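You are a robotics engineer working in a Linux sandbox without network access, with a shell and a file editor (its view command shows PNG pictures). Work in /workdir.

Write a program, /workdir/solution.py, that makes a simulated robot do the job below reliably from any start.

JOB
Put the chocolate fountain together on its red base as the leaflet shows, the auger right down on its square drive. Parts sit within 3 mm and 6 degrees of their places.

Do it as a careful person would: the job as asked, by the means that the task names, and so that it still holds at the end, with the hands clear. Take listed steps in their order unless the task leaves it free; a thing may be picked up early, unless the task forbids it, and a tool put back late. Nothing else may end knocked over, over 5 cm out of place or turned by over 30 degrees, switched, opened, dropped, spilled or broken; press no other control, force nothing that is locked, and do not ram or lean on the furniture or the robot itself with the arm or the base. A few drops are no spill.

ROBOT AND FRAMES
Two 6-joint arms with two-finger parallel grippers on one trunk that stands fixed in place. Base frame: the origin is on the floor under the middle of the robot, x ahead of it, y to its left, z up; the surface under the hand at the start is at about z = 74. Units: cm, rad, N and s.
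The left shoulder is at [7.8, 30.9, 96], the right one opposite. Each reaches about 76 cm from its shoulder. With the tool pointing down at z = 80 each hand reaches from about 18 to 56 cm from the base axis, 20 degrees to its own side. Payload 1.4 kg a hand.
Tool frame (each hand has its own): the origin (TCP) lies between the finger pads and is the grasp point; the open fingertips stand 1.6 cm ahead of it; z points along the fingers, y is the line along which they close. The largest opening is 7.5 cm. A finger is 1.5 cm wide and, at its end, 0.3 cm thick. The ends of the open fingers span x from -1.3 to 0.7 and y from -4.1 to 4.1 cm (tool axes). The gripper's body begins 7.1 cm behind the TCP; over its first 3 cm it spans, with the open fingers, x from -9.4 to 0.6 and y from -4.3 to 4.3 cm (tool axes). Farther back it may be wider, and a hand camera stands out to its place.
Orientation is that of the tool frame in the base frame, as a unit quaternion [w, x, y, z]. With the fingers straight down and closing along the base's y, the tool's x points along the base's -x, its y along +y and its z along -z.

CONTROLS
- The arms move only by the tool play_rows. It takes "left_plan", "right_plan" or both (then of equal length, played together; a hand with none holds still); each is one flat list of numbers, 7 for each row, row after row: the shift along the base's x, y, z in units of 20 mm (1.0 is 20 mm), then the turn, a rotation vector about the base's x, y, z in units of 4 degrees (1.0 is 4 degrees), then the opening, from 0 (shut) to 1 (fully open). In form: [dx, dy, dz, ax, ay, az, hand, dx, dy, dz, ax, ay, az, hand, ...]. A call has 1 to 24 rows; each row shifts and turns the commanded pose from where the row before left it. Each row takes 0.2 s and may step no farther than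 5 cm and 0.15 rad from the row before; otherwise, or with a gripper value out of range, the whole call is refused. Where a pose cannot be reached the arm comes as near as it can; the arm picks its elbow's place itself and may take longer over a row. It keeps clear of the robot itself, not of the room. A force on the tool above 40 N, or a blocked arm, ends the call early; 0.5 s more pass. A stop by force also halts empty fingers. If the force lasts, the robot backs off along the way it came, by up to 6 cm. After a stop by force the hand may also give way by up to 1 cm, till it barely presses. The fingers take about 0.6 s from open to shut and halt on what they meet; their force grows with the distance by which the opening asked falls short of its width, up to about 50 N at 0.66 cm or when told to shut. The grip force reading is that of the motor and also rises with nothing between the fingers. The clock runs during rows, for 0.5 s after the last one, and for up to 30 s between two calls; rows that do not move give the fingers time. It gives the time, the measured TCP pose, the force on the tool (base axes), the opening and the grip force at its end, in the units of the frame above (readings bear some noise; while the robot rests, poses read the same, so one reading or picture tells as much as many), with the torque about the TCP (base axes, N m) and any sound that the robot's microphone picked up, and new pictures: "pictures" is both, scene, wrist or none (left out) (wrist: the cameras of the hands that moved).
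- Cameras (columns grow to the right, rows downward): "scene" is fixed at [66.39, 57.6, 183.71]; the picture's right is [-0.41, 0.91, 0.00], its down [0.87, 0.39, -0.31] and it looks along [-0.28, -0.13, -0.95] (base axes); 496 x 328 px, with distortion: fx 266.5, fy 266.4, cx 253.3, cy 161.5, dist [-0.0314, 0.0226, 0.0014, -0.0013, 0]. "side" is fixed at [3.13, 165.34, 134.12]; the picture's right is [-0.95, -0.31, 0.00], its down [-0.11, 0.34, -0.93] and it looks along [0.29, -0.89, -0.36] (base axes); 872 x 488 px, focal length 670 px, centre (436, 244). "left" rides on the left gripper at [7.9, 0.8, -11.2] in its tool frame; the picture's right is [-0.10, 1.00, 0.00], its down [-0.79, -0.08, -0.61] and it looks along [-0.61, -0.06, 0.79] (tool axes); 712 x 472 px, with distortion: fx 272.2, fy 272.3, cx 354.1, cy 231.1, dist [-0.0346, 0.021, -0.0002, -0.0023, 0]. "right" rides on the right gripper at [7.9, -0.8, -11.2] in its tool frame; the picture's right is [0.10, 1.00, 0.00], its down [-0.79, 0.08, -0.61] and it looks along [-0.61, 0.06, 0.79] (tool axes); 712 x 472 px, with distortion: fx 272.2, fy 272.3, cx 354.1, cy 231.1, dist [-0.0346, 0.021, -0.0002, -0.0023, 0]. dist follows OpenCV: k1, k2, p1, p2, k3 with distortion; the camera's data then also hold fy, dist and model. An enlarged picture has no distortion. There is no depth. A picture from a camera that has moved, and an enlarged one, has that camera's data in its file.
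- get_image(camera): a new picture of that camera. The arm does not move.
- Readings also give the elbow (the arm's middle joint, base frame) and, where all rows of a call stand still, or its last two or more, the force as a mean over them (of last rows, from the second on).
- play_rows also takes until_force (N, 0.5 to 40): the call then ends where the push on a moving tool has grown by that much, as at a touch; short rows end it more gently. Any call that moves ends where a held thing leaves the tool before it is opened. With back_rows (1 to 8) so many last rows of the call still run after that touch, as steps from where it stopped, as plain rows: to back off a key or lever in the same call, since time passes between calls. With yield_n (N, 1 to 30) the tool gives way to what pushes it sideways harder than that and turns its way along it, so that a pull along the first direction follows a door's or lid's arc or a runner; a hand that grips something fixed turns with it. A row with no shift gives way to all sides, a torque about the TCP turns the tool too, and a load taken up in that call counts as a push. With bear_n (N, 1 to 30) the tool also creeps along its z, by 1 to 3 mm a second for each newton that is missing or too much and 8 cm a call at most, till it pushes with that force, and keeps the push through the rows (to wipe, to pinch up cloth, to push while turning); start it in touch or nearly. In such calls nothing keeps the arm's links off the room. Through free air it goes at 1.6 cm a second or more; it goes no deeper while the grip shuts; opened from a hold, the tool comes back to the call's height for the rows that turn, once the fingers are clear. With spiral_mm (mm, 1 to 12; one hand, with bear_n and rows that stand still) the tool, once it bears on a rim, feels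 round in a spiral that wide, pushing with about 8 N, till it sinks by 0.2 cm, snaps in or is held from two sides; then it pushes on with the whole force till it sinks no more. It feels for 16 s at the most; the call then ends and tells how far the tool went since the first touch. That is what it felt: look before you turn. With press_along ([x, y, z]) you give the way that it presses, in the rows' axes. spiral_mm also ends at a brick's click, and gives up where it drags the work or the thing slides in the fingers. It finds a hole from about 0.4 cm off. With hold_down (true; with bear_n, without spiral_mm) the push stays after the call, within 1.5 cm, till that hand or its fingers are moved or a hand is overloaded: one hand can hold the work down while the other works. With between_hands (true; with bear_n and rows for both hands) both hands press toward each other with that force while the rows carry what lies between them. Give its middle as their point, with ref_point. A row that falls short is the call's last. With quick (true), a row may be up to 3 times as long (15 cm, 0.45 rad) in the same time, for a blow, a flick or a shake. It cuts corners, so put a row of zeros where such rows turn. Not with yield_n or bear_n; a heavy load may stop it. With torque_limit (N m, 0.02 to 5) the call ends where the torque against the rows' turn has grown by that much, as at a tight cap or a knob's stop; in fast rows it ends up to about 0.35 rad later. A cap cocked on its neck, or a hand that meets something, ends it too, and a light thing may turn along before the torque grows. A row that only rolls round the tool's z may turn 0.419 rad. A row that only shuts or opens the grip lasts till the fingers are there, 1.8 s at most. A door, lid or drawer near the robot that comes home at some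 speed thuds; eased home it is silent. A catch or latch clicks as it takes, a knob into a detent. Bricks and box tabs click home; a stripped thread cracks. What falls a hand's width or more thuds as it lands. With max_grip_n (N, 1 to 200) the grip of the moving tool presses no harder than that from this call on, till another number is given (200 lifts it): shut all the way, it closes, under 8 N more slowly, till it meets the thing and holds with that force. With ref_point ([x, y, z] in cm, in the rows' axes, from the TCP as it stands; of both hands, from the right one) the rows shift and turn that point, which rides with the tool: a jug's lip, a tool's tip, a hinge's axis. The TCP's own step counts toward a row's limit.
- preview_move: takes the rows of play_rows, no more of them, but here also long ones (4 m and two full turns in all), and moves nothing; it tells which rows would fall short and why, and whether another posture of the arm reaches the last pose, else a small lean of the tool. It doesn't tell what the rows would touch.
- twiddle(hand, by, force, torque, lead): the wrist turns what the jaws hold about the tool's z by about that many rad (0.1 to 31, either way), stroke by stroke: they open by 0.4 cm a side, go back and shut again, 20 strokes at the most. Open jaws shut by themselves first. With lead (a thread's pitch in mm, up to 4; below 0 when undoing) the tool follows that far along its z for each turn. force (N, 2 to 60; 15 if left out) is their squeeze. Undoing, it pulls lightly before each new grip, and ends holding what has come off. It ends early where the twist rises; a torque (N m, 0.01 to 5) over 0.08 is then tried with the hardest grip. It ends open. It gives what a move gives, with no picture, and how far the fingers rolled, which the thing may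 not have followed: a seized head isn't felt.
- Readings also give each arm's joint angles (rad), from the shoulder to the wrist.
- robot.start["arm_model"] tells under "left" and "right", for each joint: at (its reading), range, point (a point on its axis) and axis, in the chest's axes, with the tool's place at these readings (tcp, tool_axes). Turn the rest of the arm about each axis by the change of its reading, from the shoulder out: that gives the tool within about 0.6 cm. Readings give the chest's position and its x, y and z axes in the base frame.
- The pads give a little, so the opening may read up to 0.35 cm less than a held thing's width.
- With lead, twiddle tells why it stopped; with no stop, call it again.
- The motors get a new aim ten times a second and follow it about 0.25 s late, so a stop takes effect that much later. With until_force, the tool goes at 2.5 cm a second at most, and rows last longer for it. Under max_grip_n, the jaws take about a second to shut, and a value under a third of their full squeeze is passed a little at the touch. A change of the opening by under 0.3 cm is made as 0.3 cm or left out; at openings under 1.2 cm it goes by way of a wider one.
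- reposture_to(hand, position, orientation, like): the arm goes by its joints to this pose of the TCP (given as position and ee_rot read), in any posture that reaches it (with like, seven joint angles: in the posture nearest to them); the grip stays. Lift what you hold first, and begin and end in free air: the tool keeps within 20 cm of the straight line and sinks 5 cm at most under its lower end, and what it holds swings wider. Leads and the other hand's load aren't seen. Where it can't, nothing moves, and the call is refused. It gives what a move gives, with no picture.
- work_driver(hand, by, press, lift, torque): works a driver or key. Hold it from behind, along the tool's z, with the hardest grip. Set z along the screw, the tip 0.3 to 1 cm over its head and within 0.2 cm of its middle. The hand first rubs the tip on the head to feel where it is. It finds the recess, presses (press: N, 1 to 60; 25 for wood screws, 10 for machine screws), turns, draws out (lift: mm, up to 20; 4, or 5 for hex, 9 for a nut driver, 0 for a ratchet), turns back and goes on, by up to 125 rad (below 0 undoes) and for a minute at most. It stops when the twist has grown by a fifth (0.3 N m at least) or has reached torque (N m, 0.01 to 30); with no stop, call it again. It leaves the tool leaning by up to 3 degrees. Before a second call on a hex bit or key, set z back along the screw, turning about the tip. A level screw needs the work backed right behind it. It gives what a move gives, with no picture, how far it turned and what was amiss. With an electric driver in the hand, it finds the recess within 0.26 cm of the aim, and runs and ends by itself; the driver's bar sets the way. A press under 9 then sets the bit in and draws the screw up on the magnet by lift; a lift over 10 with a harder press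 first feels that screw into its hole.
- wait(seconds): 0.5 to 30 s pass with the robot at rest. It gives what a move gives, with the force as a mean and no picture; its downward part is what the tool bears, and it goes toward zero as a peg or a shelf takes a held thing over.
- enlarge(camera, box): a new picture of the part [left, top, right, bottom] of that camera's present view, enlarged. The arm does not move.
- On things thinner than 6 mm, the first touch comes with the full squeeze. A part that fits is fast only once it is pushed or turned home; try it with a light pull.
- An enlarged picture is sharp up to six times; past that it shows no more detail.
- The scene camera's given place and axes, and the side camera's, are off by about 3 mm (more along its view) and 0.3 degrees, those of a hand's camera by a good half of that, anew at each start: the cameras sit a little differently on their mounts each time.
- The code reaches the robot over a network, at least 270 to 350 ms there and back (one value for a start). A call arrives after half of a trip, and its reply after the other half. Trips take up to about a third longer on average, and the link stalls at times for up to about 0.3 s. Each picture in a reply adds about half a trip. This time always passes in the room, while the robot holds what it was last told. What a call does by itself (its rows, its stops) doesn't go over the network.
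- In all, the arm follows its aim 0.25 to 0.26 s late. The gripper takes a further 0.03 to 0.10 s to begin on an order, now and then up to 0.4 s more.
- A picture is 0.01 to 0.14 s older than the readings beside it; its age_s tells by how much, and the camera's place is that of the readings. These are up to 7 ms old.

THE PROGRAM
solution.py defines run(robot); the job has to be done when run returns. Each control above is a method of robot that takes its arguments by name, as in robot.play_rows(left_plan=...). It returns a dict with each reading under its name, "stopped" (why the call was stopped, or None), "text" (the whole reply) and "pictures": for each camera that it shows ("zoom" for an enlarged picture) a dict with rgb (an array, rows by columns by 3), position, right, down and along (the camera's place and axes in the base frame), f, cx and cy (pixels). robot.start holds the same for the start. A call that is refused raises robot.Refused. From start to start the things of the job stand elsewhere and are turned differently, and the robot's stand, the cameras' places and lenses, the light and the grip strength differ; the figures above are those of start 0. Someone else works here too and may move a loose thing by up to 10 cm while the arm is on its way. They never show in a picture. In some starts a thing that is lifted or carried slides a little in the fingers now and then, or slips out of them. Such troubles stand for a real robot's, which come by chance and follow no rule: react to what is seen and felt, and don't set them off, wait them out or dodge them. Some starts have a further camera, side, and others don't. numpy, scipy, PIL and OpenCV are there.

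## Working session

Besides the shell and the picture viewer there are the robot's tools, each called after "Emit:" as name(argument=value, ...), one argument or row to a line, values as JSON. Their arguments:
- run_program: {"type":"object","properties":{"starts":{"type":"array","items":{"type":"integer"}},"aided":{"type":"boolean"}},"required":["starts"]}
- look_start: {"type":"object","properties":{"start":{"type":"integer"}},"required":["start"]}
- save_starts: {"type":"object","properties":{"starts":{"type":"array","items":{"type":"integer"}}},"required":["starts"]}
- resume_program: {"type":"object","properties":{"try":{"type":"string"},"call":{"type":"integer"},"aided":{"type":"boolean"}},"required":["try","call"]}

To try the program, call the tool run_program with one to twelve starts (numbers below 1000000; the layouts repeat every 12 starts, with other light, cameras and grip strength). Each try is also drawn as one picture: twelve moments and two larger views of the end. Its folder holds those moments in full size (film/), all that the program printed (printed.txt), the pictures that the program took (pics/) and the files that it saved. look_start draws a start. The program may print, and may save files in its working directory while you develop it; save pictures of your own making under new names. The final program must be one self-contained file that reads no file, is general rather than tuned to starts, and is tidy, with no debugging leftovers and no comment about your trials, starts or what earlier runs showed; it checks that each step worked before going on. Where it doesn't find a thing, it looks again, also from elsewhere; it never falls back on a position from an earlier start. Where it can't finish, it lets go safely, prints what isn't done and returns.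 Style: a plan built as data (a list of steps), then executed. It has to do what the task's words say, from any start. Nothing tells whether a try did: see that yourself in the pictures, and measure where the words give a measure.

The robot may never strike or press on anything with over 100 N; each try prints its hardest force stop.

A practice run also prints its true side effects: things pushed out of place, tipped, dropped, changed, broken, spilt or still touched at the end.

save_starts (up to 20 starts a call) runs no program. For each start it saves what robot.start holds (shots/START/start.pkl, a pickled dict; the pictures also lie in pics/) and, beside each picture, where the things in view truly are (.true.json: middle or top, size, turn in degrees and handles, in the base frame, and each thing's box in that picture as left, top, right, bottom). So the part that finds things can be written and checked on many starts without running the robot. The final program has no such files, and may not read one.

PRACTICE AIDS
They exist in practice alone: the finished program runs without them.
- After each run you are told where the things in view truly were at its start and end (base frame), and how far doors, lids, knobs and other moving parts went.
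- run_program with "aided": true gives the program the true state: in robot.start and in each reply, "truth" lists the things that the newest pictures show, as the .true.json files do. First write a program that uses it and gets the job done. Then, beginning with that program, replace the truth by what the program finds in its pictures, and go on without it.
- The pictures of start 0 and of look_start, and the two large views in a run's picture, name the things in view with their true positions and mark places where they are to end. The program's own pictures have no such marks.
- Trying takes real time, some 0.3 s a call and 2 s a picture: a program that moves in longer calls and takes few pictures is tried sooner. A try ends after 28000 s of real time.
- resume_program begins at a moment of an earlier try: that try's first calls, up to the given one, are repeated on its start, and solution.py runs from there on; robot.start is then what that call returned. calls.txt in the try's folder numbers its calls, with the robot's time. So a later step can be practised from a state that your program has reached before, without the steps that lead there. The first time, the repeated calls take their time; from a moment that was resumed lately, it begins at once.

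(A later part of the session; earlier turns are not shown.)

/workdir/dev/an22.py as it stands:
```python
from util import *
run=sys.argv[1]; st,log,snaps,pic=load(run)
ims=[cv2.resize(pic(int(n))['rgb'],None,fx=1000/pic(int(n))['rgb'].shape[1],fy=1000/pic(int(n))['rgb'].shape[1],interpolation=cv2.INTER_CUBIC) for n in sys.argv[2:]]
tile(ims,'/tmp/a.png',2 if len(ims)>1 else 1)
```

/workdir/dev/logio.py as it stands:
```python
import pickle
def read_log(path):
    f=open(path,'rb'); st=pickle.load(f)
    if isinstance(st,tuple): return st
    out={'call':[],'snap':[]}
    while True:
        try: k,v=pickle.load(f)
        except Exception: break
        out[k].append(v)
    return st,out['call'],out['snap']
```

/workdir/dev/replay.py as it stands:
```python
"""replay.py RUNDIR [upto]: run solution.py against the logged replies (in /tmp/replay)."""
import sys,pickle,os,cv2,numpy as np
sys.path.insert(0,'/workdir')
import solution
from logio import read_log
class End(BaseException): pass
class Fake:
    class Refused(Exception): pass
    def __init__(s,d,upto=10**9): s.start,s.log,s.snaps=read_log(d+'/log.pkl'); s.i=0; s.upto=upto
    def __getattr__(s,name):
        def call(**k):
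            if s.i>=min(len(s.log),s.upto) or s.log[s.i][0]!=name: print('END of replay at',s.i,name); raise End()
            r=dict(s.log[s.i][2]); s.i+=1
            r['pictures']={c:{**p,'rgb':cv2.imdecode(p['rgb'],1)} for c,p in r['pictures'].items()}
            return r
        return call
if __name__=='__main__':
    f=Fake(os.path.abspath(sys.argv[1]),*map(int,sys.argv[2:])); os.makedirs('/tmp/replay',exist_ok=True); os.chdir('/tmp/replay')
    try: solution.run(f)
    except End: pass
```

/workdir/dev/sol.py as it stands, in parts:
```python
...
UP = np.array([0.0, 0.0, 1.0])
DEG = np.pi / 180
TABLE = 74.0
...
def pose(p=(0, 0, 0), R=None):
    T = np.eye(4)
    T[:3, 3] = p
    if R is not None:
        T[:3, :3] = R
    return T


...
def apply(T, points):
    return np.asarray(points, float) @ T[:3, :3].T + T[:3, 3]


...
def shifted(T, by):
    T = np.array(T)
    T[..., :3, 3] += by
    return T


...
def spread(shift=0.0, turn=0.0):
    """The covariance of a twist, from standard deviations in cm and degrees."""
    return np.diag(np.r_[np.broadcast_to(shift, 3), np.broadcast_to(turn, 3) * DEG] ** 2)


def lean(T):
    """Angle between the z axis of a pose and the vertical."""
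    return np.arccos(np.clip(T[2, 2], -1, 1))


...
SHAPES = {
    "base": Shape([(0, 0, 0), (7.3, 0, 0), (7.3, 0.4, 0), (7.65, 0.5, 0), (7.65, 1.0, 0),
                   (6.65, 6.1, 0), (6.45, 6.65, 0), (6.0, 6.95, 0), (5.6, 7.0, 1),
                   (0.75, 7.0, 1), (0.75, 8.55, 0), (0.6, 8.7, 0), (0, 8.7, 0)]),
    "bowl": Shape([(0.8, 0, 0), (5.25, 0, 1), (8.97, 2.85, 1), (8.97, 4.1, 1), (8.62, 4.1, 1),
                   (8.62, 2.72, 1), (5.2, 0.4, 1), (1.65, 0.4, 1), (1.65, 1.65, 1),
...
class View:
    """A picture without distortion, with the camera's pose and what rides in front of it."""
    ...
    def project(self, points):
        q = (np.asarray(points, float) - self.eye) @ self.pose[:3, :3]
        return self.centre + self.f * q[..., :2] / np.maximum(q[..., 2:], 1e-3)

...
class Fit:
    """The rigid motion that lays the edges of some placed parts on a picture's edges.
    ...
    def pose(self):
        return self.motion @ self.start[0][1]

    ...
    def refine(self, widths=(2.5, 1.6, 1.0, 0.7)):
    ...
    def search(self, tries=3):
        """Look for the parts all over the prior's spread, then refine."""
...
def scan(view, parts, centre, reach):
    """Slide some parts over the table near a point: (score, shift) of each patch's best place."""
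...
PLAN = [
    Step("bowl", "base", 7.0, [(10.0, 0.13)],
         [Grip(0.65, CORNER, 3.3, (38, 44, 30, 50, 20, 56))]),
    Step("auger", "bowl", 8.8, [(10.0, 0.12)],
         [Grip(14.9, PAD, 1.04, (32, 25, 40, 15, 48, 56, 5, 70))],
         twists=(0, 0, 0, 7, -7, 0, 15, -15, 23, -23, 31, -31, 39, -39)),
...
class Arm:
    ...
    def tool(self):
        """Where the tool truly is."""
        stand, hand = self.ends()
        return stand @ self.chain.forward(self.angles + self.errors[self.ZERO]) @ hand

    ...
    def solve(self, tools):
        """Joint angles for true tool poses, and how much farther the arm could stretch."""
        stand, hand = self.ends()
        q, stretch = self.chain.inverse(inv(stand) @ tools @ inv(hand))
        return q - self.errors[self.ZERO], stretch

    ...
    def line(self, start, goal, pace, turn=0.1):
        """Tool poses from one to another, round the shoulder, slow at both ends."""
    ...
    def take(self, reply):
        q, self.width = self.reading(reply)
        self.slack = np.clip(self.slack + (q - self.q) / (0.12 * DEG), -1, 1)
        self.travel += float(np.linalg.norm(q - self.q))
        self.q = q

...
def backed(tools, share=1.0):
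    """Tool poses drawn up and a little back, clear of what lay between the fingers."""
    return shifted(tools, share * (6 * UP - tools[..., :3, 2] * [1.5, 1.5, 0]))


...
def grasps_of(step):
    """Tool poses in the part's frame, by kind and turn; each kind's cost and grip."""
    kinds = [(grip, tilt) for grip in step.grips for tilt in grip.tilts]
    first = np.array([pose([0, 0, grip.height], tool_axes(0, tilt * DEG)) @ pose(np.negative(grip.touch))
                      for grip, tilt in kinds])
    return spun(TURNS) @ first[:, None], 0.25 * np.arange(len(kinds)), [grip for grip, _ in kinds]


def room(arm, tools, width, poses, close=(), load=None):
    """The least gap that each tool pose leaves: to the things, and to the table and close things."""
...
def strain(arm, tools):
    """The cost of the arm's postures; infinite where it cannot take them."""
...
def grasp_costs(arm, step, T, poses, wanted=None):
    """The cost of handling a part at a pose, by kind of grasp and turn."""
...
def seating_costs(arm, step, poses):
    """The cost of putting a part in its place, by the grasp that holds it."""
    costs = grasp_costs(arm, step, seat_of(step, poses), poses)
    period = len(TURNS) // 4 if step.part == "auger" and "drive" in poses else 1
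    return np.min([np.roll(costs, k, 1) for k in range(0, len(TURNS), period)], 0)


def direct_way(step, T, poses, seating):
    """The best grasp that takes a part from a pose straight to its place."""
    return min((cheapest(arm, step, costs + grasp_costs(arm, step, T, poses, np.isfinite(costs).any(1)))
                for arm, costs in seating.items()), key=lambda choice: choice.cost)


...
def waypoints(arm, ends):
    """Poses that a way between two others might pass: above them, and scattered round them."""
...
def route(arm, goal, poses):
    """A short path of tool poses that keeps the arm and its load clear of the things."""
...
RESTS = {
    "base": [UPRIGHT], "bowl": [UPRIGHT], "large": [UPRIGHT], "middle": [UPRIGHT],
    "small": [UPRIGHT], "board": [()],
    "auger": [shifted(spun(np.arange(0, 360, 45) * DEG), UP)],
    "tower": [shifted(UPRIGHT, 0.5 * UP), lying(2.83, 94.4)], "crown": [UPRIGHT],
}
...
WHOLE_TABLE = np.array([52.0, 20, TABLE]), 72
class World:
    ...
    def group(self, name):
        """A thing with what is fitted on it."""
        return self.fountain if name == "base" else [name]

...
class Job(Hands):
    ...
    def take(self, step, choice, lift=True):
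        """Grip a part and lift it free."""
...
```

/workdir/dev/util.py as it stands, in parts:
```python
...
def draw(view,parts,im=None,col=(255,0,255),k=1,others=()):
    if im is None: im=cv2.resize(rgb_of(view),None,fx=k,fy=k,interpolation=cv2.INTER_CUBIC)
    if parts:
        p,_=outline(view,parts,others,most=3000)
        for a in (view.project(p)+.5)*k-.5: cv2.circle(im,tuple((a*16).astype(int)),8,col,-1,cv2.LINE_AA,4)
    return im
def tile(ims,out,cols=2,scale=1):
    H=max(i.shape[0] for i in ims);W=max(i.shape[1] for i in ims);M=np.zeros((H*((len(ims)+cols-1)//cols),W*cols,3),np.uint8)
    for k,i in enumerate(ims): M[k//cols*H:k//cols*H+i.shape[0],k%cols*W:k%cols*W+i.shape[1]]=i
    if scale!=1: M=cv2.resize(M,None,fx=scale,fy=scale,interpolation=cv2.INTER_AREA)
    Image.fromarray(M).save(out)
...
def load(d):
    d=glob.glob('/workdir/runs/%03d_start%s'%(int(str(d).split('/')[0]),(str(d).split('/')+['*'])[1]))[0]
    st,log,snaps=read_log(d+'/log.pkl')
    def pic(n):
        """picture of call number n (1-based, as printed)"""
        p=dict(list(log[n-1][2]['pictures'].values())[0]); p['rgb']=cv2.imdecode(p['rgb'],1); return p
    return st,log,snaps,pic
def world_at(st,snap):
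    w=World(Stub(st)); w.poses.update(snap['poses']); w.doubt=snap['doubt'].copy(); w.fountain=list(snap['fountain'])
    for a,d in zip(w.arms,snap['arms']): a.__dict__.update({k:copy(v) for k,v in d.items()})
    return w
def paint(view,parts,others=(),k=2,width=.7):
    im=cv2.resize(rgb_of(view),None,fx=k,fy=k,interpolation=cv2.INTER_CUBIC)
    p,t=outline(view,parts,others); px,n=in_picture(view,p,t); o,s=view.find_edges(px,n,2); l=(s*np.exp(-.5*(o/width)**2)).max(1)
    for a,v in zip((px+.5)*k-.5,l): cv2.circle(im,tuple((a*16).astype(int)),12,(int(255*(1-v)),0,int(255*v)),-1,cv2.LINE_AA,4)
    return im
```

View /tmp/a.png

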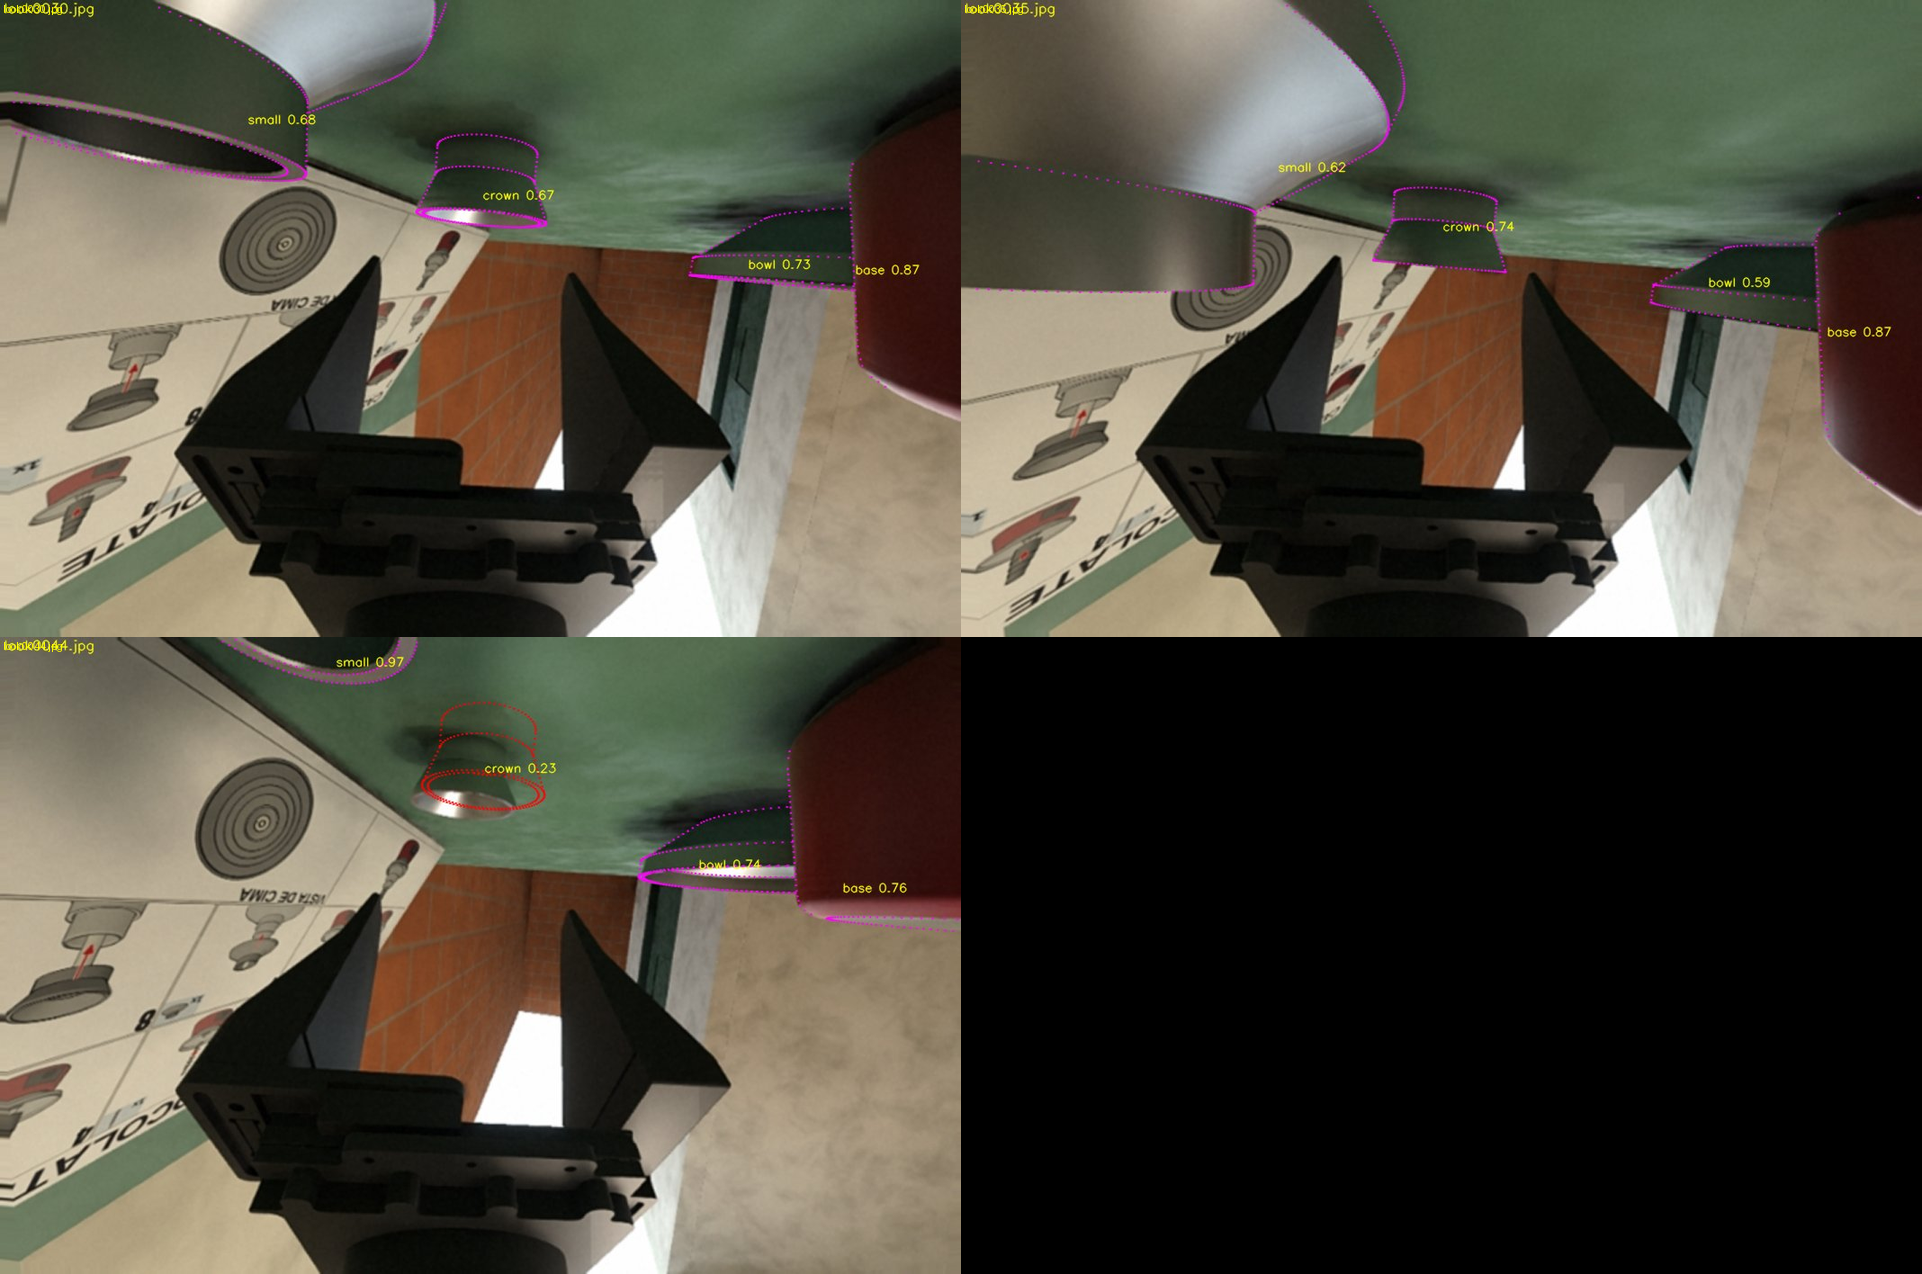

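```bash
cd /workdir/dev && cat > an24.py <<'E'
from util import *
for run in sys.argv[1:]:
    st,log,snaps,pic=load(run)
    for i,(name,k,r) in enumerate(log):
        if r.get('stopped'):
            side='left' if 'left_plan' in k else 'right'
            print(run,i+1,r['stopped'][:40])
            for j in range(i-5,i+1):
                q=log[j][2]
                if 'time_s' in q and log[j][0]=='play_rows': print('    ',j+1,q['time_s'],q[side+'_position'],q[side+'_width'],q[side+'_gripper_force'],len(log[j][1].get(side+'_plan',[]))//7, [l for l in q['text'].split('\n') if 'sound' in l.lower() or 'heard' in l.lower()])
E
python3 an24.py 16/0 16/8 15/0; cd ..; grep -h "held" runs/016_start*/printed.txt | python3 -c "
import sys,re,numpy as np
for l in sys.stdin:
    m=re.search(r'moved \[(.*?)\] ([\d.]+)deg',l)
    if m:
        v=np.array(eval(m.group(1)))
        if np.linalg.norm(v)>0.45 or float(m.group(2))>4: print(l.strip()[:170])
"; for s in 0 1 2 3 4 5 6 7 8 9 10 11; do echo -n "$s: "; grep -h "held" runs/016_start$s/printed.txt | python3 -c "
import sys,re,numpy as np
o=[]
for l in sys.stdin:
    m=re.search(r'held (\w+).*moved \[(.*?)\] ([\d.]+)deg',l)
    if m:
        v=np.array(eval(m.group(2)))
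        if np.linalg.norm(v)>0.45 or float(m.group(3))>4: o.append(m.group(1))
print(o)
"; done
```

```text
16/0 117 stopped in row 5 (left hand): the held t
     112 189.6 [22.86, 52.54, 84.59] 5.98 0.1 1 []
     114 192.0 [22.94, 52.51, 84.58] 3.71 49.4 2 []
     115 194.3 [22.85, 52.14, 86.87] 3.67 50.1 7 []
     117 197.7 [25.5, 50.48, 96.59] 0.0 35.2 14 []
16/8 286 stopped in row 5 (left hand): the held t
     281 480.5 [24.99, -20.97, 77.4] 6.77 0.0 6 []
     283 482.7 [25.01, -21.13, 77.39] 4.49 57.0 2 []
     284 484.9 [24.87, -20.77, 79.58] 4.49 57.0 7 []
     286 488.3 [30.91, -15.06, 85.08] 0.0 43.5 21 []
16/8 341 stopped in row 7 (right hand): the held 
     336 600.4 [68.01, 1.74, 81.8] 6.27 0.0 6 []
     338 603.3 [67.75, 2.09, 79.02] 6.27 0.0 6 []
     340 605.6 [67.74, 2.1, 78.97] 3.93 57.1 2 []
     341 608.4 [67.37, 1.83, 80.35] 0.0 43.4 7 []
15/0 51 stopped in row 9 (left hand): the held t
     46 84.7 [35.22, 73.15, 76.64] 5.49 0.0 6 []
     48 87.1 [35.23, 73.13, 76.63] 3.22 49.9 2 []
     49 89.3 [35.07, 72.23, 78.42] 3.22 49.6 7 []
     51 93.9 [34.75, 65.2, 90.29] 0.0 36.5 23 []
held tower off seat [-16.38, 0.44, -7.17] moved [-0.47, 0.01, -2.0] 1.4deg err[-0.41, 0.78, 0.02] tilt 2.4/2 | err[-0.4, 0.7, -0.0]
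held middle off seat [-14.93, -36.82, -13.02] moved [-0.21, 0.26, -0.32] 0.4deg err[-0.49, -0.15, 0.16] tilt 0.8/1 | err[-0.35, -0.29, 0.04]
held bowl off seat [11.35, 12.59, -6.45] moved [-0.08, -0.06, -0.48] 0.6deg err[-0.32, 0.4, -0.06] tilt 2.1/2 | err[-0.27, 0.4, 0.04]
held crown off seat [8.74, -10.11, -21.59] moved [0.37, 0.18, 0.55] 2.7deg err[-0.17, -0.46, 0.08] tilt 2.2/3 | err[-0.33, -0.41, 0.04]
0: ['tower']
1: []
2: []
3: []
4: []
5: ['crown']
6: []
7: []
8: []
9: []
10: ['middle']
11: ['bowl']
```

```bash
cd /workdir/dev && cat > an25.py <<'E'
from util import *
st,log,snaps,pic=load('16/2')
print(type(snaps), len(snaps))
n,side,sn=snaps[-1] if isinstance(snaps,list) else (None,None,None)
w=world_at(st,sn); step=PLAN[2]
for k,T in w.poses.items(): print(k,T[:3,3],lean(T)/DEG)
for arm in w.arms:
    s=seating_costs(arm,step,w.poses); t=grasp_costs(arm,step,w.poses['tower'],w.poses)
    print(arm.side,s.min(1),t.min(1))
    g=grasps_of(step)[0]; tools=(w.poses['tower']@g).reshape(-1,4,4); print(np.isfinite(strain(arm,tools)).sum(), abs(tools[:,2,1]).max())
    ok=np.isfinite(strain(arm,tools)); print(room(arm,tools[ok],6,w.poses,['tower']).max(1))
E
python3 an25.py; cat logio.py
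```

```text
<class 'list'> 27
base [48.54  9.28 74.02] 0.09487821270406324
large [ 55.75 -18.89  74.01] 0.12118996298307078
middle [ 36.62 -24.52  74.01] 0.052470120522040295
small [64.32 -6.49 74.  ] 0.04727131086031981
board [27.21 -5.63 74.02] 0.16059905792413037
tower [10.07 59.45 76.83] 94.43483464126273
bowl [48.56  9.34 81.02] 0.11532039511827234
crown [71.15 14.46 74.  ] 0.025385565637099972
auger [48.56  9.34 82.82] 8.537736462515939e-07
left [0.52 0.43 0.88 0.38 0.36 0.39] [inf inf inf inf inf inf]
50 0.9970059243778848
[ 2.07 -1.24]
right [ inf  inf  inf 0.69 0.43 0.36] [inf inf inf inf inf inf]
0 0.9970059243778848
import pickle
def read_log(path):
    f=open(path,'rb'); st=pickle.load(f)
    if isinstance(st,tuple): return st
    out={'call':[],'snap':[]}
    while True:
        try: k,v=pickle.load(f)
        except Exception: break
        out[k].append(v)
    return st,out['call'],out['snap']Traceback (most recent call last):
  File "/workdir/dev/an25.py", line 11, in <module>
    ok=np.isfinite(strain(arm,tools)); print(room(arm,tools[ok],6,w.poses,['tower']).max(1))
                                             ~~~~~~~~~~~~~~~~~~~~~~~~~~~~~~~~~~~~~~~~~~~^^^
    return umr_maximum(a, axis, None, out, keepdims, initial, where)
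ValueError: zero-size array to reduction operation maximum which has no identity
```

```bash
cd /workdir/dev && grep -h hunt ../runs/016_start*/printed.txt | sed 's/np.float64//g' | grep -v "^  hunt [0-9][0-9][0-9] tower False" | awk '{print $3}' | sort | uniq -c; for n in tower auger bowl crown; do grep -h "hunt [0-9]\{1,2\} $n" ../runs/016_start*/printed.txt | sed 's/np.float64//g' | cut -c1-230; done; python3 an22.py 16/2 5
```

```text
     12 auger
     14 base
     12 board
     13 bowl
     15 crown
     12 large
     14 middle
     13 small
     12 tower
  hunt 15 tower True 1.8s [([22.0, 54.0], (0.82))] err[-0.61, 0.75, -0.16] tilt 0.2/0
  hunt 13 tower True 2.4s [([26.0, 45.0], (0.76))] err[-0.7, 0.28, -0.2] tilt 0.3/0
  hunt 15 tower True 1.9s [([41.0, 17.0], (0.8))] err[-0.38, -0.32, -0.19] tilt 0.1/0
  hunt 16 tower True 1.9s [([34.0, 11.0], (0.79))] err[-0.28, 0.21, -0.29] tilt 0.3/0
  hunt 16 tower True 20.9s [([74.0, 12.0], (0.22)), ([87.0, -14.0], (0.16)), ([24.0, 10.0], (0.3)), ([10.0, 59.0], (0.66))] err[-19.77, 58.47, -6.47] tilt 94.4/0
  hunt 14 tower True 1.8s [([43.0, 17.0], (0.77))] err[-0.73, 0.46, 0.34] tilt 0.2/0
  hunt 13 tower True 2.3s [([30.0, 22.0], (0.84))] err[-0.3, 0.13, -0.6] tilt 0.1/0
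  hunt 13 tower True 2.2s [([37.0, 11.0], (0.85))] err[-0.39, -0.49, 0.04] tilt 0.1/0
  hunt 15 tower True 2.6s [([35.0, 4.0], (0.77))] err[0.3, -0.52, -0.51] tilt 0.1/0
  hunt 13 tower True 2.0s [([37.0, -11.0], (0.83))] err[0.08, -0.2, -0.27] tilt 0.1/0
  hunt 21 tower True 24.3s [([76.0, 20.0], (0.28)), ([33.0, -16.0], (0.21)), ([20.0, 6.0], (0.37)), ([36.0, -30.0], (0.35)), ([31.0, -16.0], (0.72))] err[-0.22, 0.74, 0.01] tilt 94.5/94
  hunt 13 tower True 1.9s [([31.0, 23.0], (0.83))] err[-0.1, 0.02, -0.28] tilt 0.1/0
  hunt 14 auger True 4.3s [([26.0, 24.0], (0.62)), ([27.0, 24.0], (0.64)), ([27.0, 24.0], (0.7))] err[-0.62, 0.62, -0.1] tilt 0.3/0 yaw 12
  hunt 12 auger True 1.7s [([29.0, 16.0], (0.66))] err[-0.81, 0.3, -0.01] tilt 0.0/0 yaw 15
  hunt 14 auger True 4.3s [([27.0, -8.0], (0.64)), ([26.0, -8.0], (0.62)), ([27.0, -8.0], (0.56))] err[-0.33, -0.26, 0.02] tilt 0.1/0 yaw -35
  hunt 15 auger True 2.7s [([24.0, -8.0], (0.58)), ([24.0, -9.0], (0.66))] err[-0.21, 0.34, 0.03] tilt 0.2/0 yaw 2
  hunt 12 auger True 1.4s [([23.0, -8.0], (0.68))] err[0.19, -0.16, 0.01] tilt 0.1/0 yaw -1
  hunt 13 auger True 2.9s [([25.0, -5.0], (0.57)), ([25.0, -6.0], (0.57))] err[-0.65, 0.17, 0.06] tilt 0.1/0 yaw 59
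  hunt 12 auger True 2.5s [([29.0, 17.0], (0.75))] err[-0.34, 0.18, -0.02] tilt 0.1/0 yaw -1
  hunt 12 auger True 1.6s [([25.0, -9.0], (0.69))] err[-0.36, -0.61, -0.01] tilt 0.1/0 yaw -6
  hunt 14 auger True 6.1s [([28.0, -6.0], (0.61)), ([28.0, -7.0], (0.6)), ([28.0, -6.0], (0.69))] err[0.4, -0.26, 0.01] tilt 0.2/0 yaw 7
  hunt 12 auger True 1.9s [([26.0, -6.0], (0.68))] err[0.11, -0.15, 0.03] tilt 0.1/0 yaw -11
  hunt 16 auger True 5.8s [([27.0, -6.0], (0.58)), ([27.0, -6.0], (0.46)), ([27.0, -6.0], (0.6))] err[-0.23, 0.49, -0.11] tilt 0.1/0 yaw 60
  hunt 12 auger True 1.6s [([33.0, 17.0], (0.65))] err[-0.29, -0.03, 0.04] tilt 0.1/0 yaw -26
  hunt 7 bowl True 2.0s [([35.0, 74.0], (0.78))] err[-0.38, 0.76, -0.05] tilt 0.0/0
  hunt 7 bowl True 2.0s [([30.0, 73.0], (0.68))] err[-0.71, 0.27, -0.06] tilt 0.1/0
  hunt 7 bowl True 1.5s [([63.0, 27.0], (0.72))] err[-0.44, -0.4, -0.06] tilt 0.0/0
  hunt 9 bowl True 4.1s [([69.0, 25.0], (0.64)), ([87.0, -27.0], (0.17)), ([80.0, -13.0], (0.23))] err[-0.27, 0.39, -0.07] tilt 0.1/0
  hunt 7 bowl True 1.6s [([65.0, 26.0], (0.77))] err[0.29, -0.06, -0.06] tilt 0.0/0
  hunt 7 bowl True 1.7s [([66.0, 26.0], (0.77))] err[-0.7, 0.67, -0.05] tilt 0.1/0
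  hunt 81 bowl True 3.3s [([65.0, 26.0], (0.77))] err[-0.74, 0.63, -0.05] tilt 0.1/0
  hunt 7 bowl True 2.2s [([32.0, 70.0], (0.69))] err[-0.2, 0.02, -0.07] tilt 0.1/0
  hunt 7 bowl True 1.8s [([64.0, 25.0], (0.8))] err[-0.37, -0.35, -0.06] tilt 0.1/0
  hunt 7 bowl True 1.9s [([68.0, 28.0], (0.65))] err[0.17, -0.25, -0.06] tilt 0.1/0
  hunt 7 bowl True 1.8s [([66.0, 29.0], (0.72))] err[0.13, -0.34, -0.06] tilt 0.1/0
  hunt 9 bowl True 4.8s [([65.0, 30.0], (0.56)), ([63.0, 27.0], (0.22)), ([81.0, -48.0], (0.37))] err[-0.35, 0.22, -0.06] tilt 0.1/0
  hunt 7 bowl True 1.7s [([38.0, 79.0], (0.7))] err[0.07, -0.15, -0.06] tilt 0.2/0
  hunt 16 crown True 1.9s [([52.0, 84.0], (0.93))] err[-0.35, 0.79, 0.05] tilt 0.0/0
  hunt 14 crown True 2.3s [([53.0, 42.0], (0.83))] err[-0.89, 0.3, 0.04] tilt 0.1/0
  hunt 16 crown True 1.5s [([73.0, 8.0], (0.92))] err[-0.47, -0.41, 0.05] tilt 0.0/0
  hunt 17 crown True 1.5s [([71.0, 1.0], (0.88))] err[-0.24, 0.39, 0.05] tilt 0.1/0
  hunt 44 crown True 0.7s [([74.0, 2.0], (0.74))] err[-0.17, 0.39, 0.04] tilt 0.0/0
  hunt 17 crown True 1.7s [([76.0, 10.0], (0.86))] err[0.3, -0.13, 0.05] tilt 0.0/0
  hunt 15 crown True 1.5s [([72.0, 4.0], (0.84))] err[-0.63, 0.67, 0.05] tilt 0.0/0
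  hunt 14 crown True 2.3s [([58.0, 71.0], (0.86))] err[-0.32, -0.09, 0.05] tilt 0.0/0
  hunt 14 crown True 1.8s [([60.0, -4.0], (0.92))] err[-0.26, -0.47, 0.05] tilt 0.0/0
  hunt 16 crown True 2.0s [([78.0, 12.0], (0.88))] err[0.22, -0.2, 0.05] tilt 0.0/0
  hunt 81 crown True 0.4s [([79.0, 11.0], (0.64)), ([85.0, 7.0], (0.38)), ([87.0, 10.0], (0.32))] err[0.09, -0.14, 0.05] tilt 0.0/0
  hunt 14 crown True 1.6s [([80.0, 19.0], (0.88))] err[0.01, -0.35, 0.05] tilt 0.0/0
  hunt 22 crown True 2.2s [([79.0, 20.0], (0.75))] err[-0.53, 0.26, 0.04] tilt 0.1/0
  hunt 14 crown True 1.9s [([58.0, 78.0], (0.83))] err[-0.1, -0.32, 0.05] tilt 0.1/0
```

View /tmp/a.png

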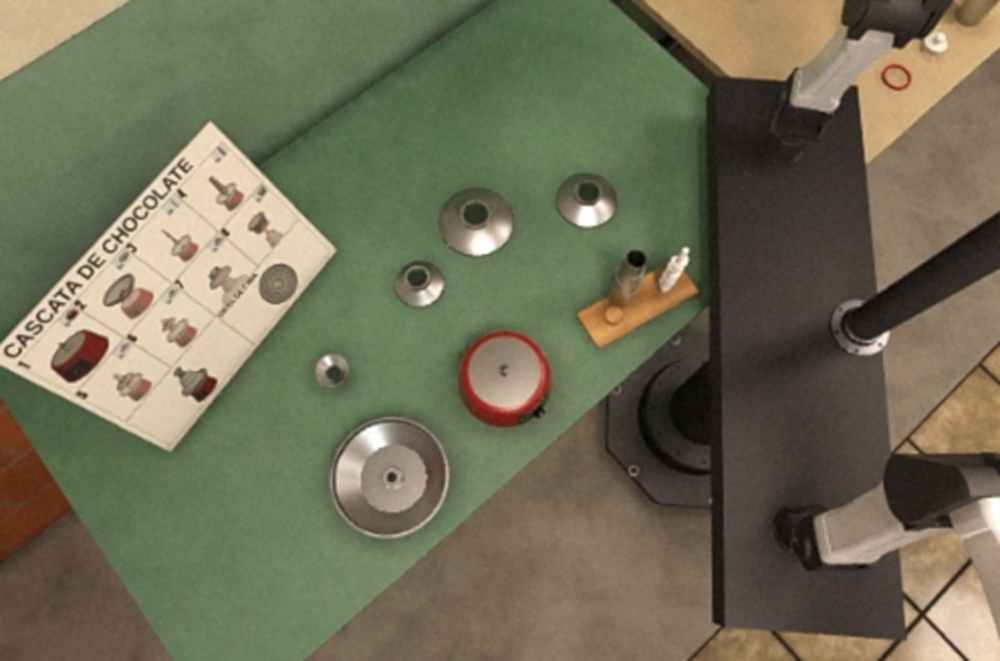

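```bash
cd /workdir/dev && cat > an26.py <<'E'
from util import *
ims=[]
for run,n,rests,true in (('16/2',5,RESTS['tower'][0],(29.9,-6.7)),('16/0',119,RESTS['tower'][1],(27.1,64.4))):
    st,log,snaps,pic=load(run); v=View(pic(n)); seeds=[]
    print([ (i+1,l[0]) for i,l in enumerate(log[n-2:n+1],n-2)])
    for rest in rests:
        rest=shifted(rest,TABLE*UP); seeds+=[(s,shifted(rest,sh)) for s,sh in scan(v,[(SHAPES['tower'],rest)],*WHOLE_TABLE)]
    seeds.sort(key=lambda s:-s[0])
    d=[np.linalg.norm(apply(T,7.7*UP)[:2]-true) for s,T in seeds]
    near=[(i,round(seeds[i][0],2),round(d[i],1)) for i in range(len(d)) if d[i]<2.5][:5]
    print(run,near,[round(s,2) for s,_ in seeds[:12]],v.grain)
    T=seeds[near[0][0]][1] if near else shifted(rests[0],[*true,74.5])
    f=Fit(v,[(SHAPES['tower'],T)],spread([.5,.5,.5],[.1,.1,3])).refine(); print(f.merit,f.pose[:3,3])
    im=paint(v,f.parts,k=8); c=(v.project(apply(T,7.7*UP))*8).astype(int); ims.append(im[c[1]-300:c[1]+300,c[0]-300:c[0]+300])
    im=draw(v,[],k=2)
    for s,T in seeds[:30]: im=draw(v,[(SHAPES['tower'],T)],im,k=2)
    ims.append(im)
tile(ims,'/tmp/a.png',2)
E
python3 an26.py
```

```text
[(4, 'play_rows'), (5, 'get_image'), (6, 'enlarge')]
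16/2 [] [np.float32(0.53), np.float32(0.53), np.float32(0.52), np.float32(0.51), np.float32(0.51), np.float32(0.51), np.float32(0.51), np.float32(0.51), np.float32(0.51), np.float32(0.5), np.float32(0.5), np.float32(0.5)] 2.812546741962433
0.5612041001330625 [30.15 -6.66 74.88]
[(118, 'play_rows'), (119, 'get_image'), (120, 'enlarge')]
16/0 [(186, np.float32(0.49), np.float64(1.3)), (195, np.float32(0.48), np.float64(0.7)), (346, np.float32(0.46), np.float64(1.1)), (383, np.float32(0.45), np.float64(0.9)), (392, np.float32(0.45), np.float64(0.8))] [np.float32(0.67), np.float32(0.65), np.float32(0.65), np.float32(0.65), np.float32(0.62), np.float32(0.62), np.float32(0.62), np.float32(0.62), np.float32(0.61), np.float32(0.59), np.float32(0.57), np.float32(0.56)] 2.7464283227920534
0.5635165927741614 [30.39 72.17 76.98]
```

View /tmp/a.png

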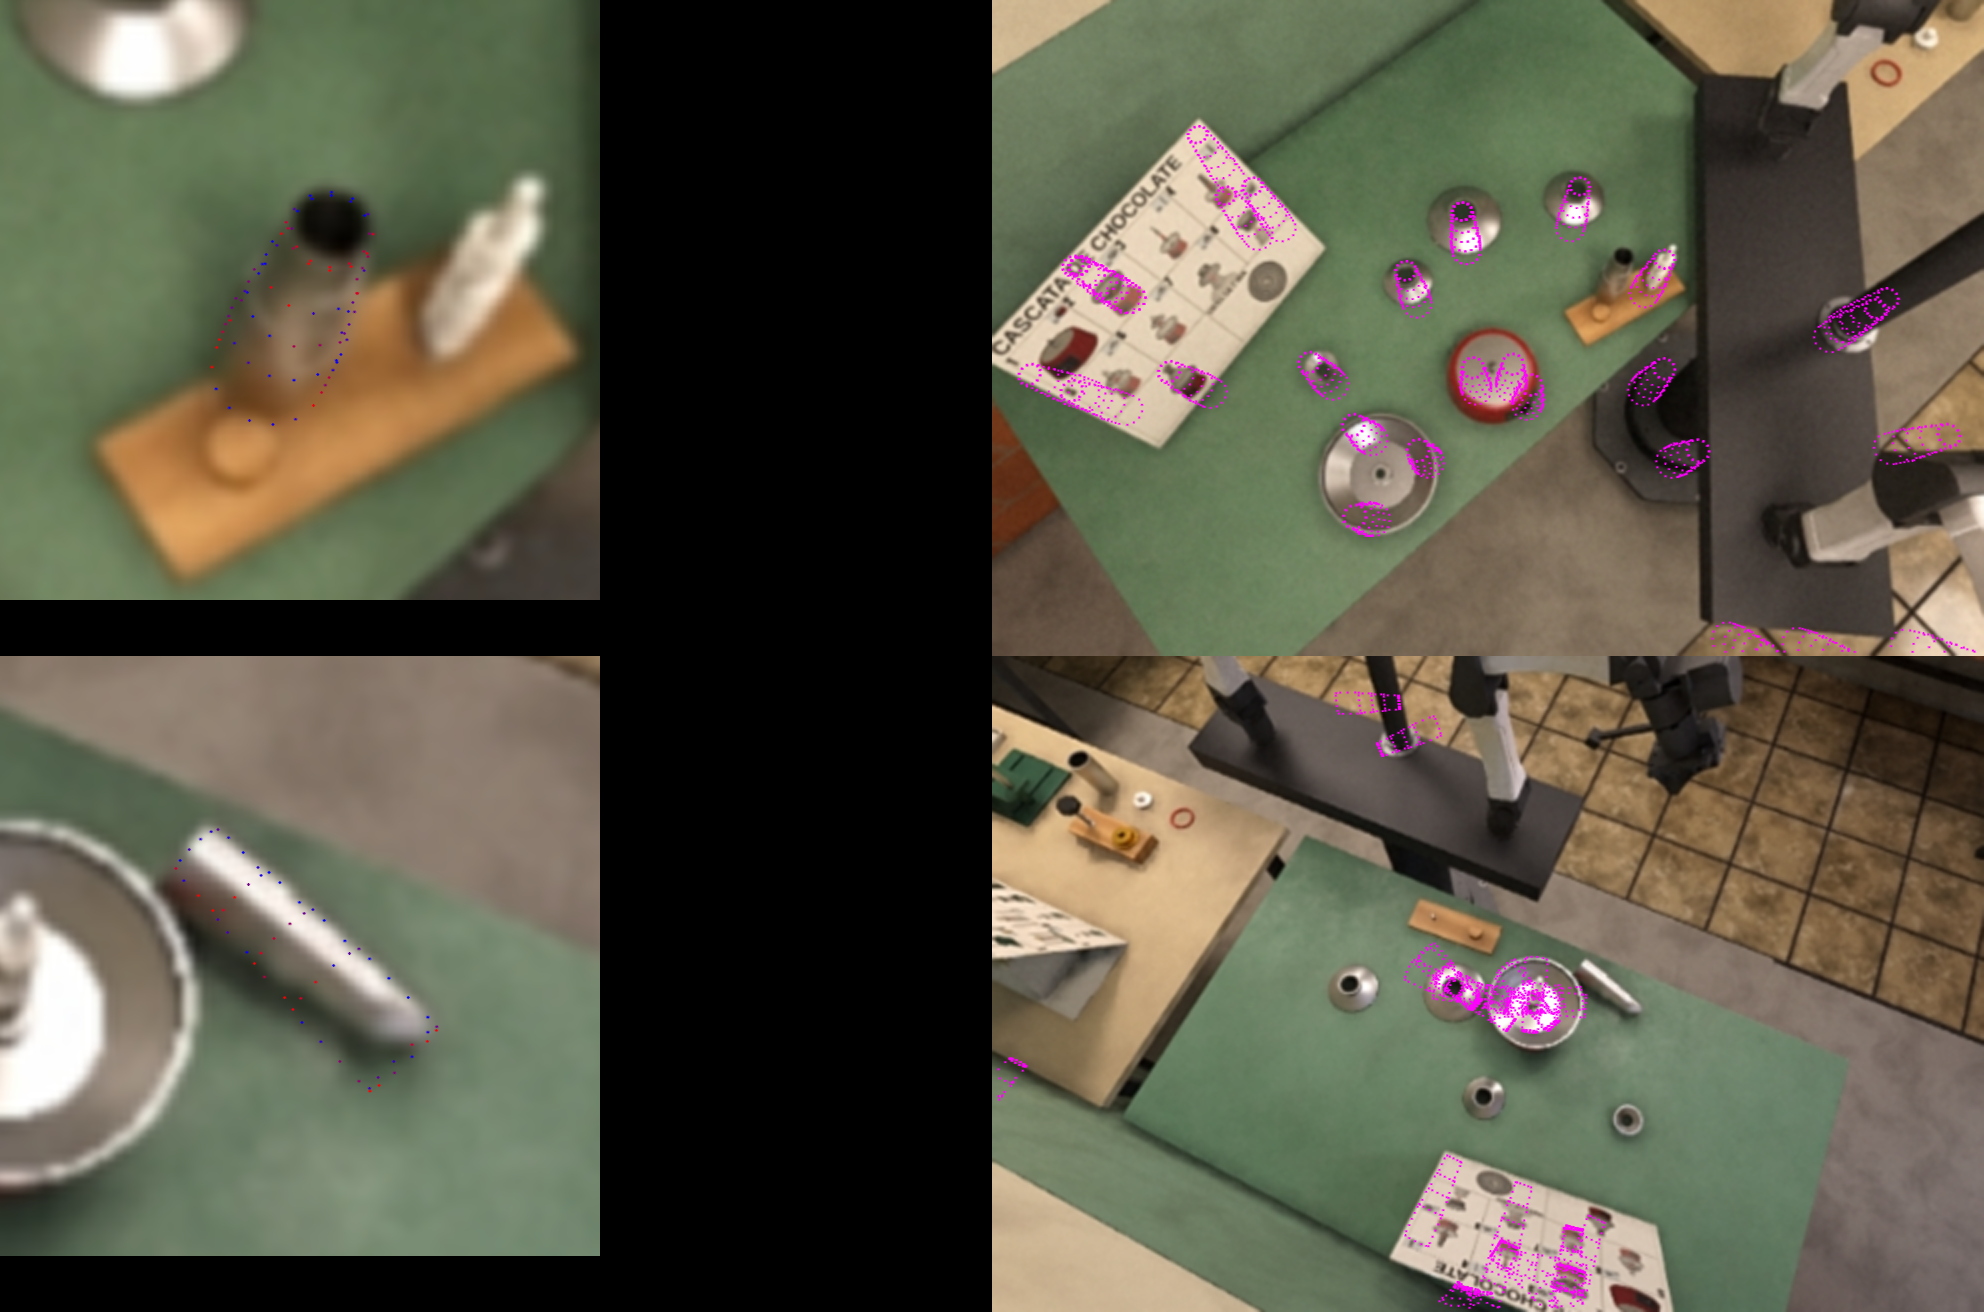

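```bash
cd /workdir; python3 - <<'E'
import re,glob,numpy as np
for f in sorted(glob.glob('runs/01[56]_start*/printed.txt')):
    seat=False;o=[]
    for l in open(f):
        if l.startswith('take'): seat=False
        if l.startswith('seat'): seat=True
        m=re.search(r'held (\w+) off seat \[(.*?)\] moved \[(.*?)\] ([\d.]+)deg',l)
        if m:
            v=np.array(eval(m.group(3)))
            if seat and (np.linalg.norm(v)>0.17 or float(m.group(4))>2.5): o.append((m.group(1),round(eval(m.group(2))[2],1),v.tolist(),m.group(4)))
    print(f[5:17],o)
E
sed -n '/^take 270/,/STOPPED/p' runs/016_start8/printed.txt | grep -E "held|carry" | cut -c1-150; sed -n '/^take 3[0-9] /,/STOPPED/p' runs/015_start0/printed.txt | grep -E "held|carry" | cut -c1-150 | head -4
cd dev; cat > an27.py <<'E'
from util import *
st,log,snaps,pic=load('16/7')
n,side,sn=snaps[-1]; print(n)
w=world_at(st,sn); a=w.arms[0]
for name,k,r in log[n:]:
    if 'time_s' in r: a.take(r); print(name,a.q,a.tool[:3,3],a.width,a.solve(a.tool)[1],room(a,a.tool[None],a.width,w.poses).ravel())
E
python3 an27.py
```

```text
015_start0/p [('auger', 0.2, [-0.19, -0.1, 0.03], '1.3')]
015_start8/p []
016_start0/p []
016_start1/p []
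016_start10/ [('tower', -0.0, [-0.19, 0.08, -0.0], '1.2')]
016_start11/ [('tower', 0.8, [-0.37, 0.15, 0.01], '2.1'), ('tower', 0.0, [-0.4, 0.16, 0.01], '2.2')]
016_start2/p [('bowl', 5.9, [0.0, 0.04, -0.0], '3.1')]
016_start3/p [('auger', 0.9, [-0.21, 0.12, -0.02], '1.3')]
016_start4/p []
016_start5/p []
016_start6/p [('bowl', 5.7, [0.05, -0.03, 0.01], '3.1'), ('middle', 13.5, [0.06, -0.01, -0.32], '2.0')]
016_start7/p []
016_start8/p []
016_start9/p [('large', 2.8, [-0.06, -0.01, -0.21], '0.9')]
        carry 284 z2.60 miss [-2, 4, -5]
      held middle off seat [-26.31, -25.16, -12.27] moved [0.13, 0.08, 0.05] 0.3deg err[-0.44, 0.45, 0.08] tilt 0.8/1 | err[-0.3, 0.43, 0.01]
   STOPPED 286 stopped in row 5 (left hand): the held thing left the tool; the commanded pose is now the measured one
133
play_rows [ 0.14  1.25  0.73  0.1   1.55 -0.03] [75.62 19.77 84.02] 6.0 [1.46] [4.7  6.59]
play_rows [ 0.14  1.25  0.73  0.1   1.55 -0.03] [75.64 19.8  84.03] 6.0 [1.45] [4.7 6.6]
play_rows [ 0.14  1.25  0.73  0.1   1.55 -0.03] [75.65 19.82 84.04] 6.0 [1.44] [4.7 6.6]
play_rows [ 0.14  1.25  0.73  0.1   1.55 -0.03] [75.67 19.84 84.03] 6.0 [1.43] [4.7 6.6]
play_rows [ 0.14  1.25  0.73  0.1   1.55 -0.03] [75.7  19.86 84.03] 6.0 [1.44] [4.7  6.57]
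play_rows [ 0.14  1.25  0.73  0.1   1.55 -0.03] [75.7  19.88 84.03] 6.0 [1.43] [4.7  6.57]
play_rows [ 0.14  1.25  0.73  0.1   1.55 -0.03] [75.72 19.89 84.03] 6.0 [1.42] [4.7  6.56]
play_rows [-0.48  0.56  1.51  0.16  1.57 -0.04] [56.26 55.97 93.1 ] 6.0 [9.86] [ 4.7  17.68]
play_rows [-1.07  0.08  1.68  0.62  1.6  -0.03] [ 26.1   67.83 102.3 ] 6.0 [12.6] [ 4.7  26.78]
play_rows [-1.64 -0.21  1.52  1.19  1.62 -0.  ] [  3.21  59.82 111.5 ] 6.0 [9.96] [ 4.7 35.9]
```

```bash
cd /workdir/dev; cat > an27.py <<'E'
from util import *
import sol
st,log,snaps,pic=load('16/7')
n,side,sn=snaps[-1]
w=world_at(st,sn); a=w.arms[0]; a.take(log[n+1][2]); w.poses['crown']=pose([81.1,18.8,74]); step=PLAN[2]
ch=direct_way(step,w.poses['tower'],w.poses,{a:seating_costs(a,step,w.poses)})
goal=backed(w.poses['tower']@ch.grasp); print(goal[:3,3],a.solve(goal),room(a,goal[None],a.width,w.poses).ravel(),a.margin)
ends=np.array([a.tool,goal]); P=waypoints(a,ends); g=np.minimum(*room(a,P,a.width,w.poses)); s=strain(a,P)
print(len(P),(g>2).sum(),np.isfinite(s).sum())
L=a.line(ends[0],ends[1],2.8,.12); print(np.minimum(*room(a,L,a.width,w.poses)),strain(a,L))
t=time.time()
try: r=route(a,goal,w.poses); print(len(r),time.time()-t)
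except Setback as e: print(e,time.time()-t)
ok=P[(g>2)&np.isfinite(s)]
for e in ends:
    c=0
    for T in ok:
        L=a.line(e,T,2.8,.12); c+=(np.minimum(*room(a,L,a.width,w.poses))>2).all() and np.isfinite(strain(a,L)).all()
    print(c,len(ok))
E
python3 an27.py
```

```text
[35.59 -9.59 90.65] (array([[0.94, 0.4 , 1.78, 0.17, 1.62, 0.04]]), array([14.35])) [ 1.35 15.15] 2.0
228 216 177
[ 4.7   3.93  1.8  -0.27 -1.58  0.31  1.34 -0.52 -2.21 -3.05 -2.21 -0.62  1.13  1.68  2.23  2.78  3.54  4.46  3.1   1.74  0.43 -0.14 -0.3   0.7   1.35] [0.6  0.48 0.39 0.33 0.29 0.26 0.24 0.22 0.21 0.19 0.18 0.17 0.17 0.16 0.15 0.15 0.14 0.14 0.14 0.14 0.14 0.14 0.14 0.14 0.14]
32 1.868884801864624
71 166
0 166
```

```bash
cd /workdir/dev; cat > an28.py <<'E'
import sys,os; sys.path.insert(0,'/workdir')
import replay, solution as S, numpy as np, time
np.set_printoptions(suppress=True,linewidth=200,precision=2)
_r=S.route
def route(arm,goal,poses):
    try: return _r(arm,goal,poses)
    except S.Setback:
        print('FAIL',arm.tool[:3,3],goal[:3,3],arm.solve(goal),arm.margin,arm.width,file=sys.stderr)
        for n in poses:
            ups=np.array([S.shifted(goal,h*S.UP) for h in (0,3,6,9,12,15,20)])
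            print(n,S.room(arm,ups,arm.width,{n:poses[n]})[0],file=sys.stderr)
        print(S.strain(arm,ups),file=sys.stderr)
        raise replay.End()
S.route=route
f=replay.Fake('/workdir/runs/016_start7'); os.makedirs('/tmp/replay',exist_ok=True); os.chdir('/tmp/replay')
try: S.run(f)
except replay.End: pass
E
python3 an28.py >/dev/null
```

```text
FAIL [75.63 19.78 84.03] [35.51 -9.5  90.6 ] (array([[ 0.94,  0.35,  1.92, -0.02,  1.62,  0.04]]), array([16.93])) 2.0 6.0
base [4.7 4.7 4.7 4.7 4.7 4.7 4.7]
large [4.7 4.7 4.7 4.7 4.7 4.7 4.7]
middle [4.7 4.7 4.7 4.7 4.7 4.7 4.7]
small [4.7 4.7 4.7 4.7 4.7 4.7 4.7]
board [4.7 4.7 4.7 4.7 4.7 4.7 4.7]
tower [1.35 3.35 4.7  4.7  4.7  4.7  4.7 ]
crown [4.7 4.7 4.7 4.7 4.7 4.7 4.7]
bowl [4.7 4.7 4.7 4.7 4.7 4.7 4.7]
auger [4.7 4.7 4.7 4.7 4.7 4.7 4.7]
[0.14 0.14 0.14 0.15 0.17 0.19 0.28]
```

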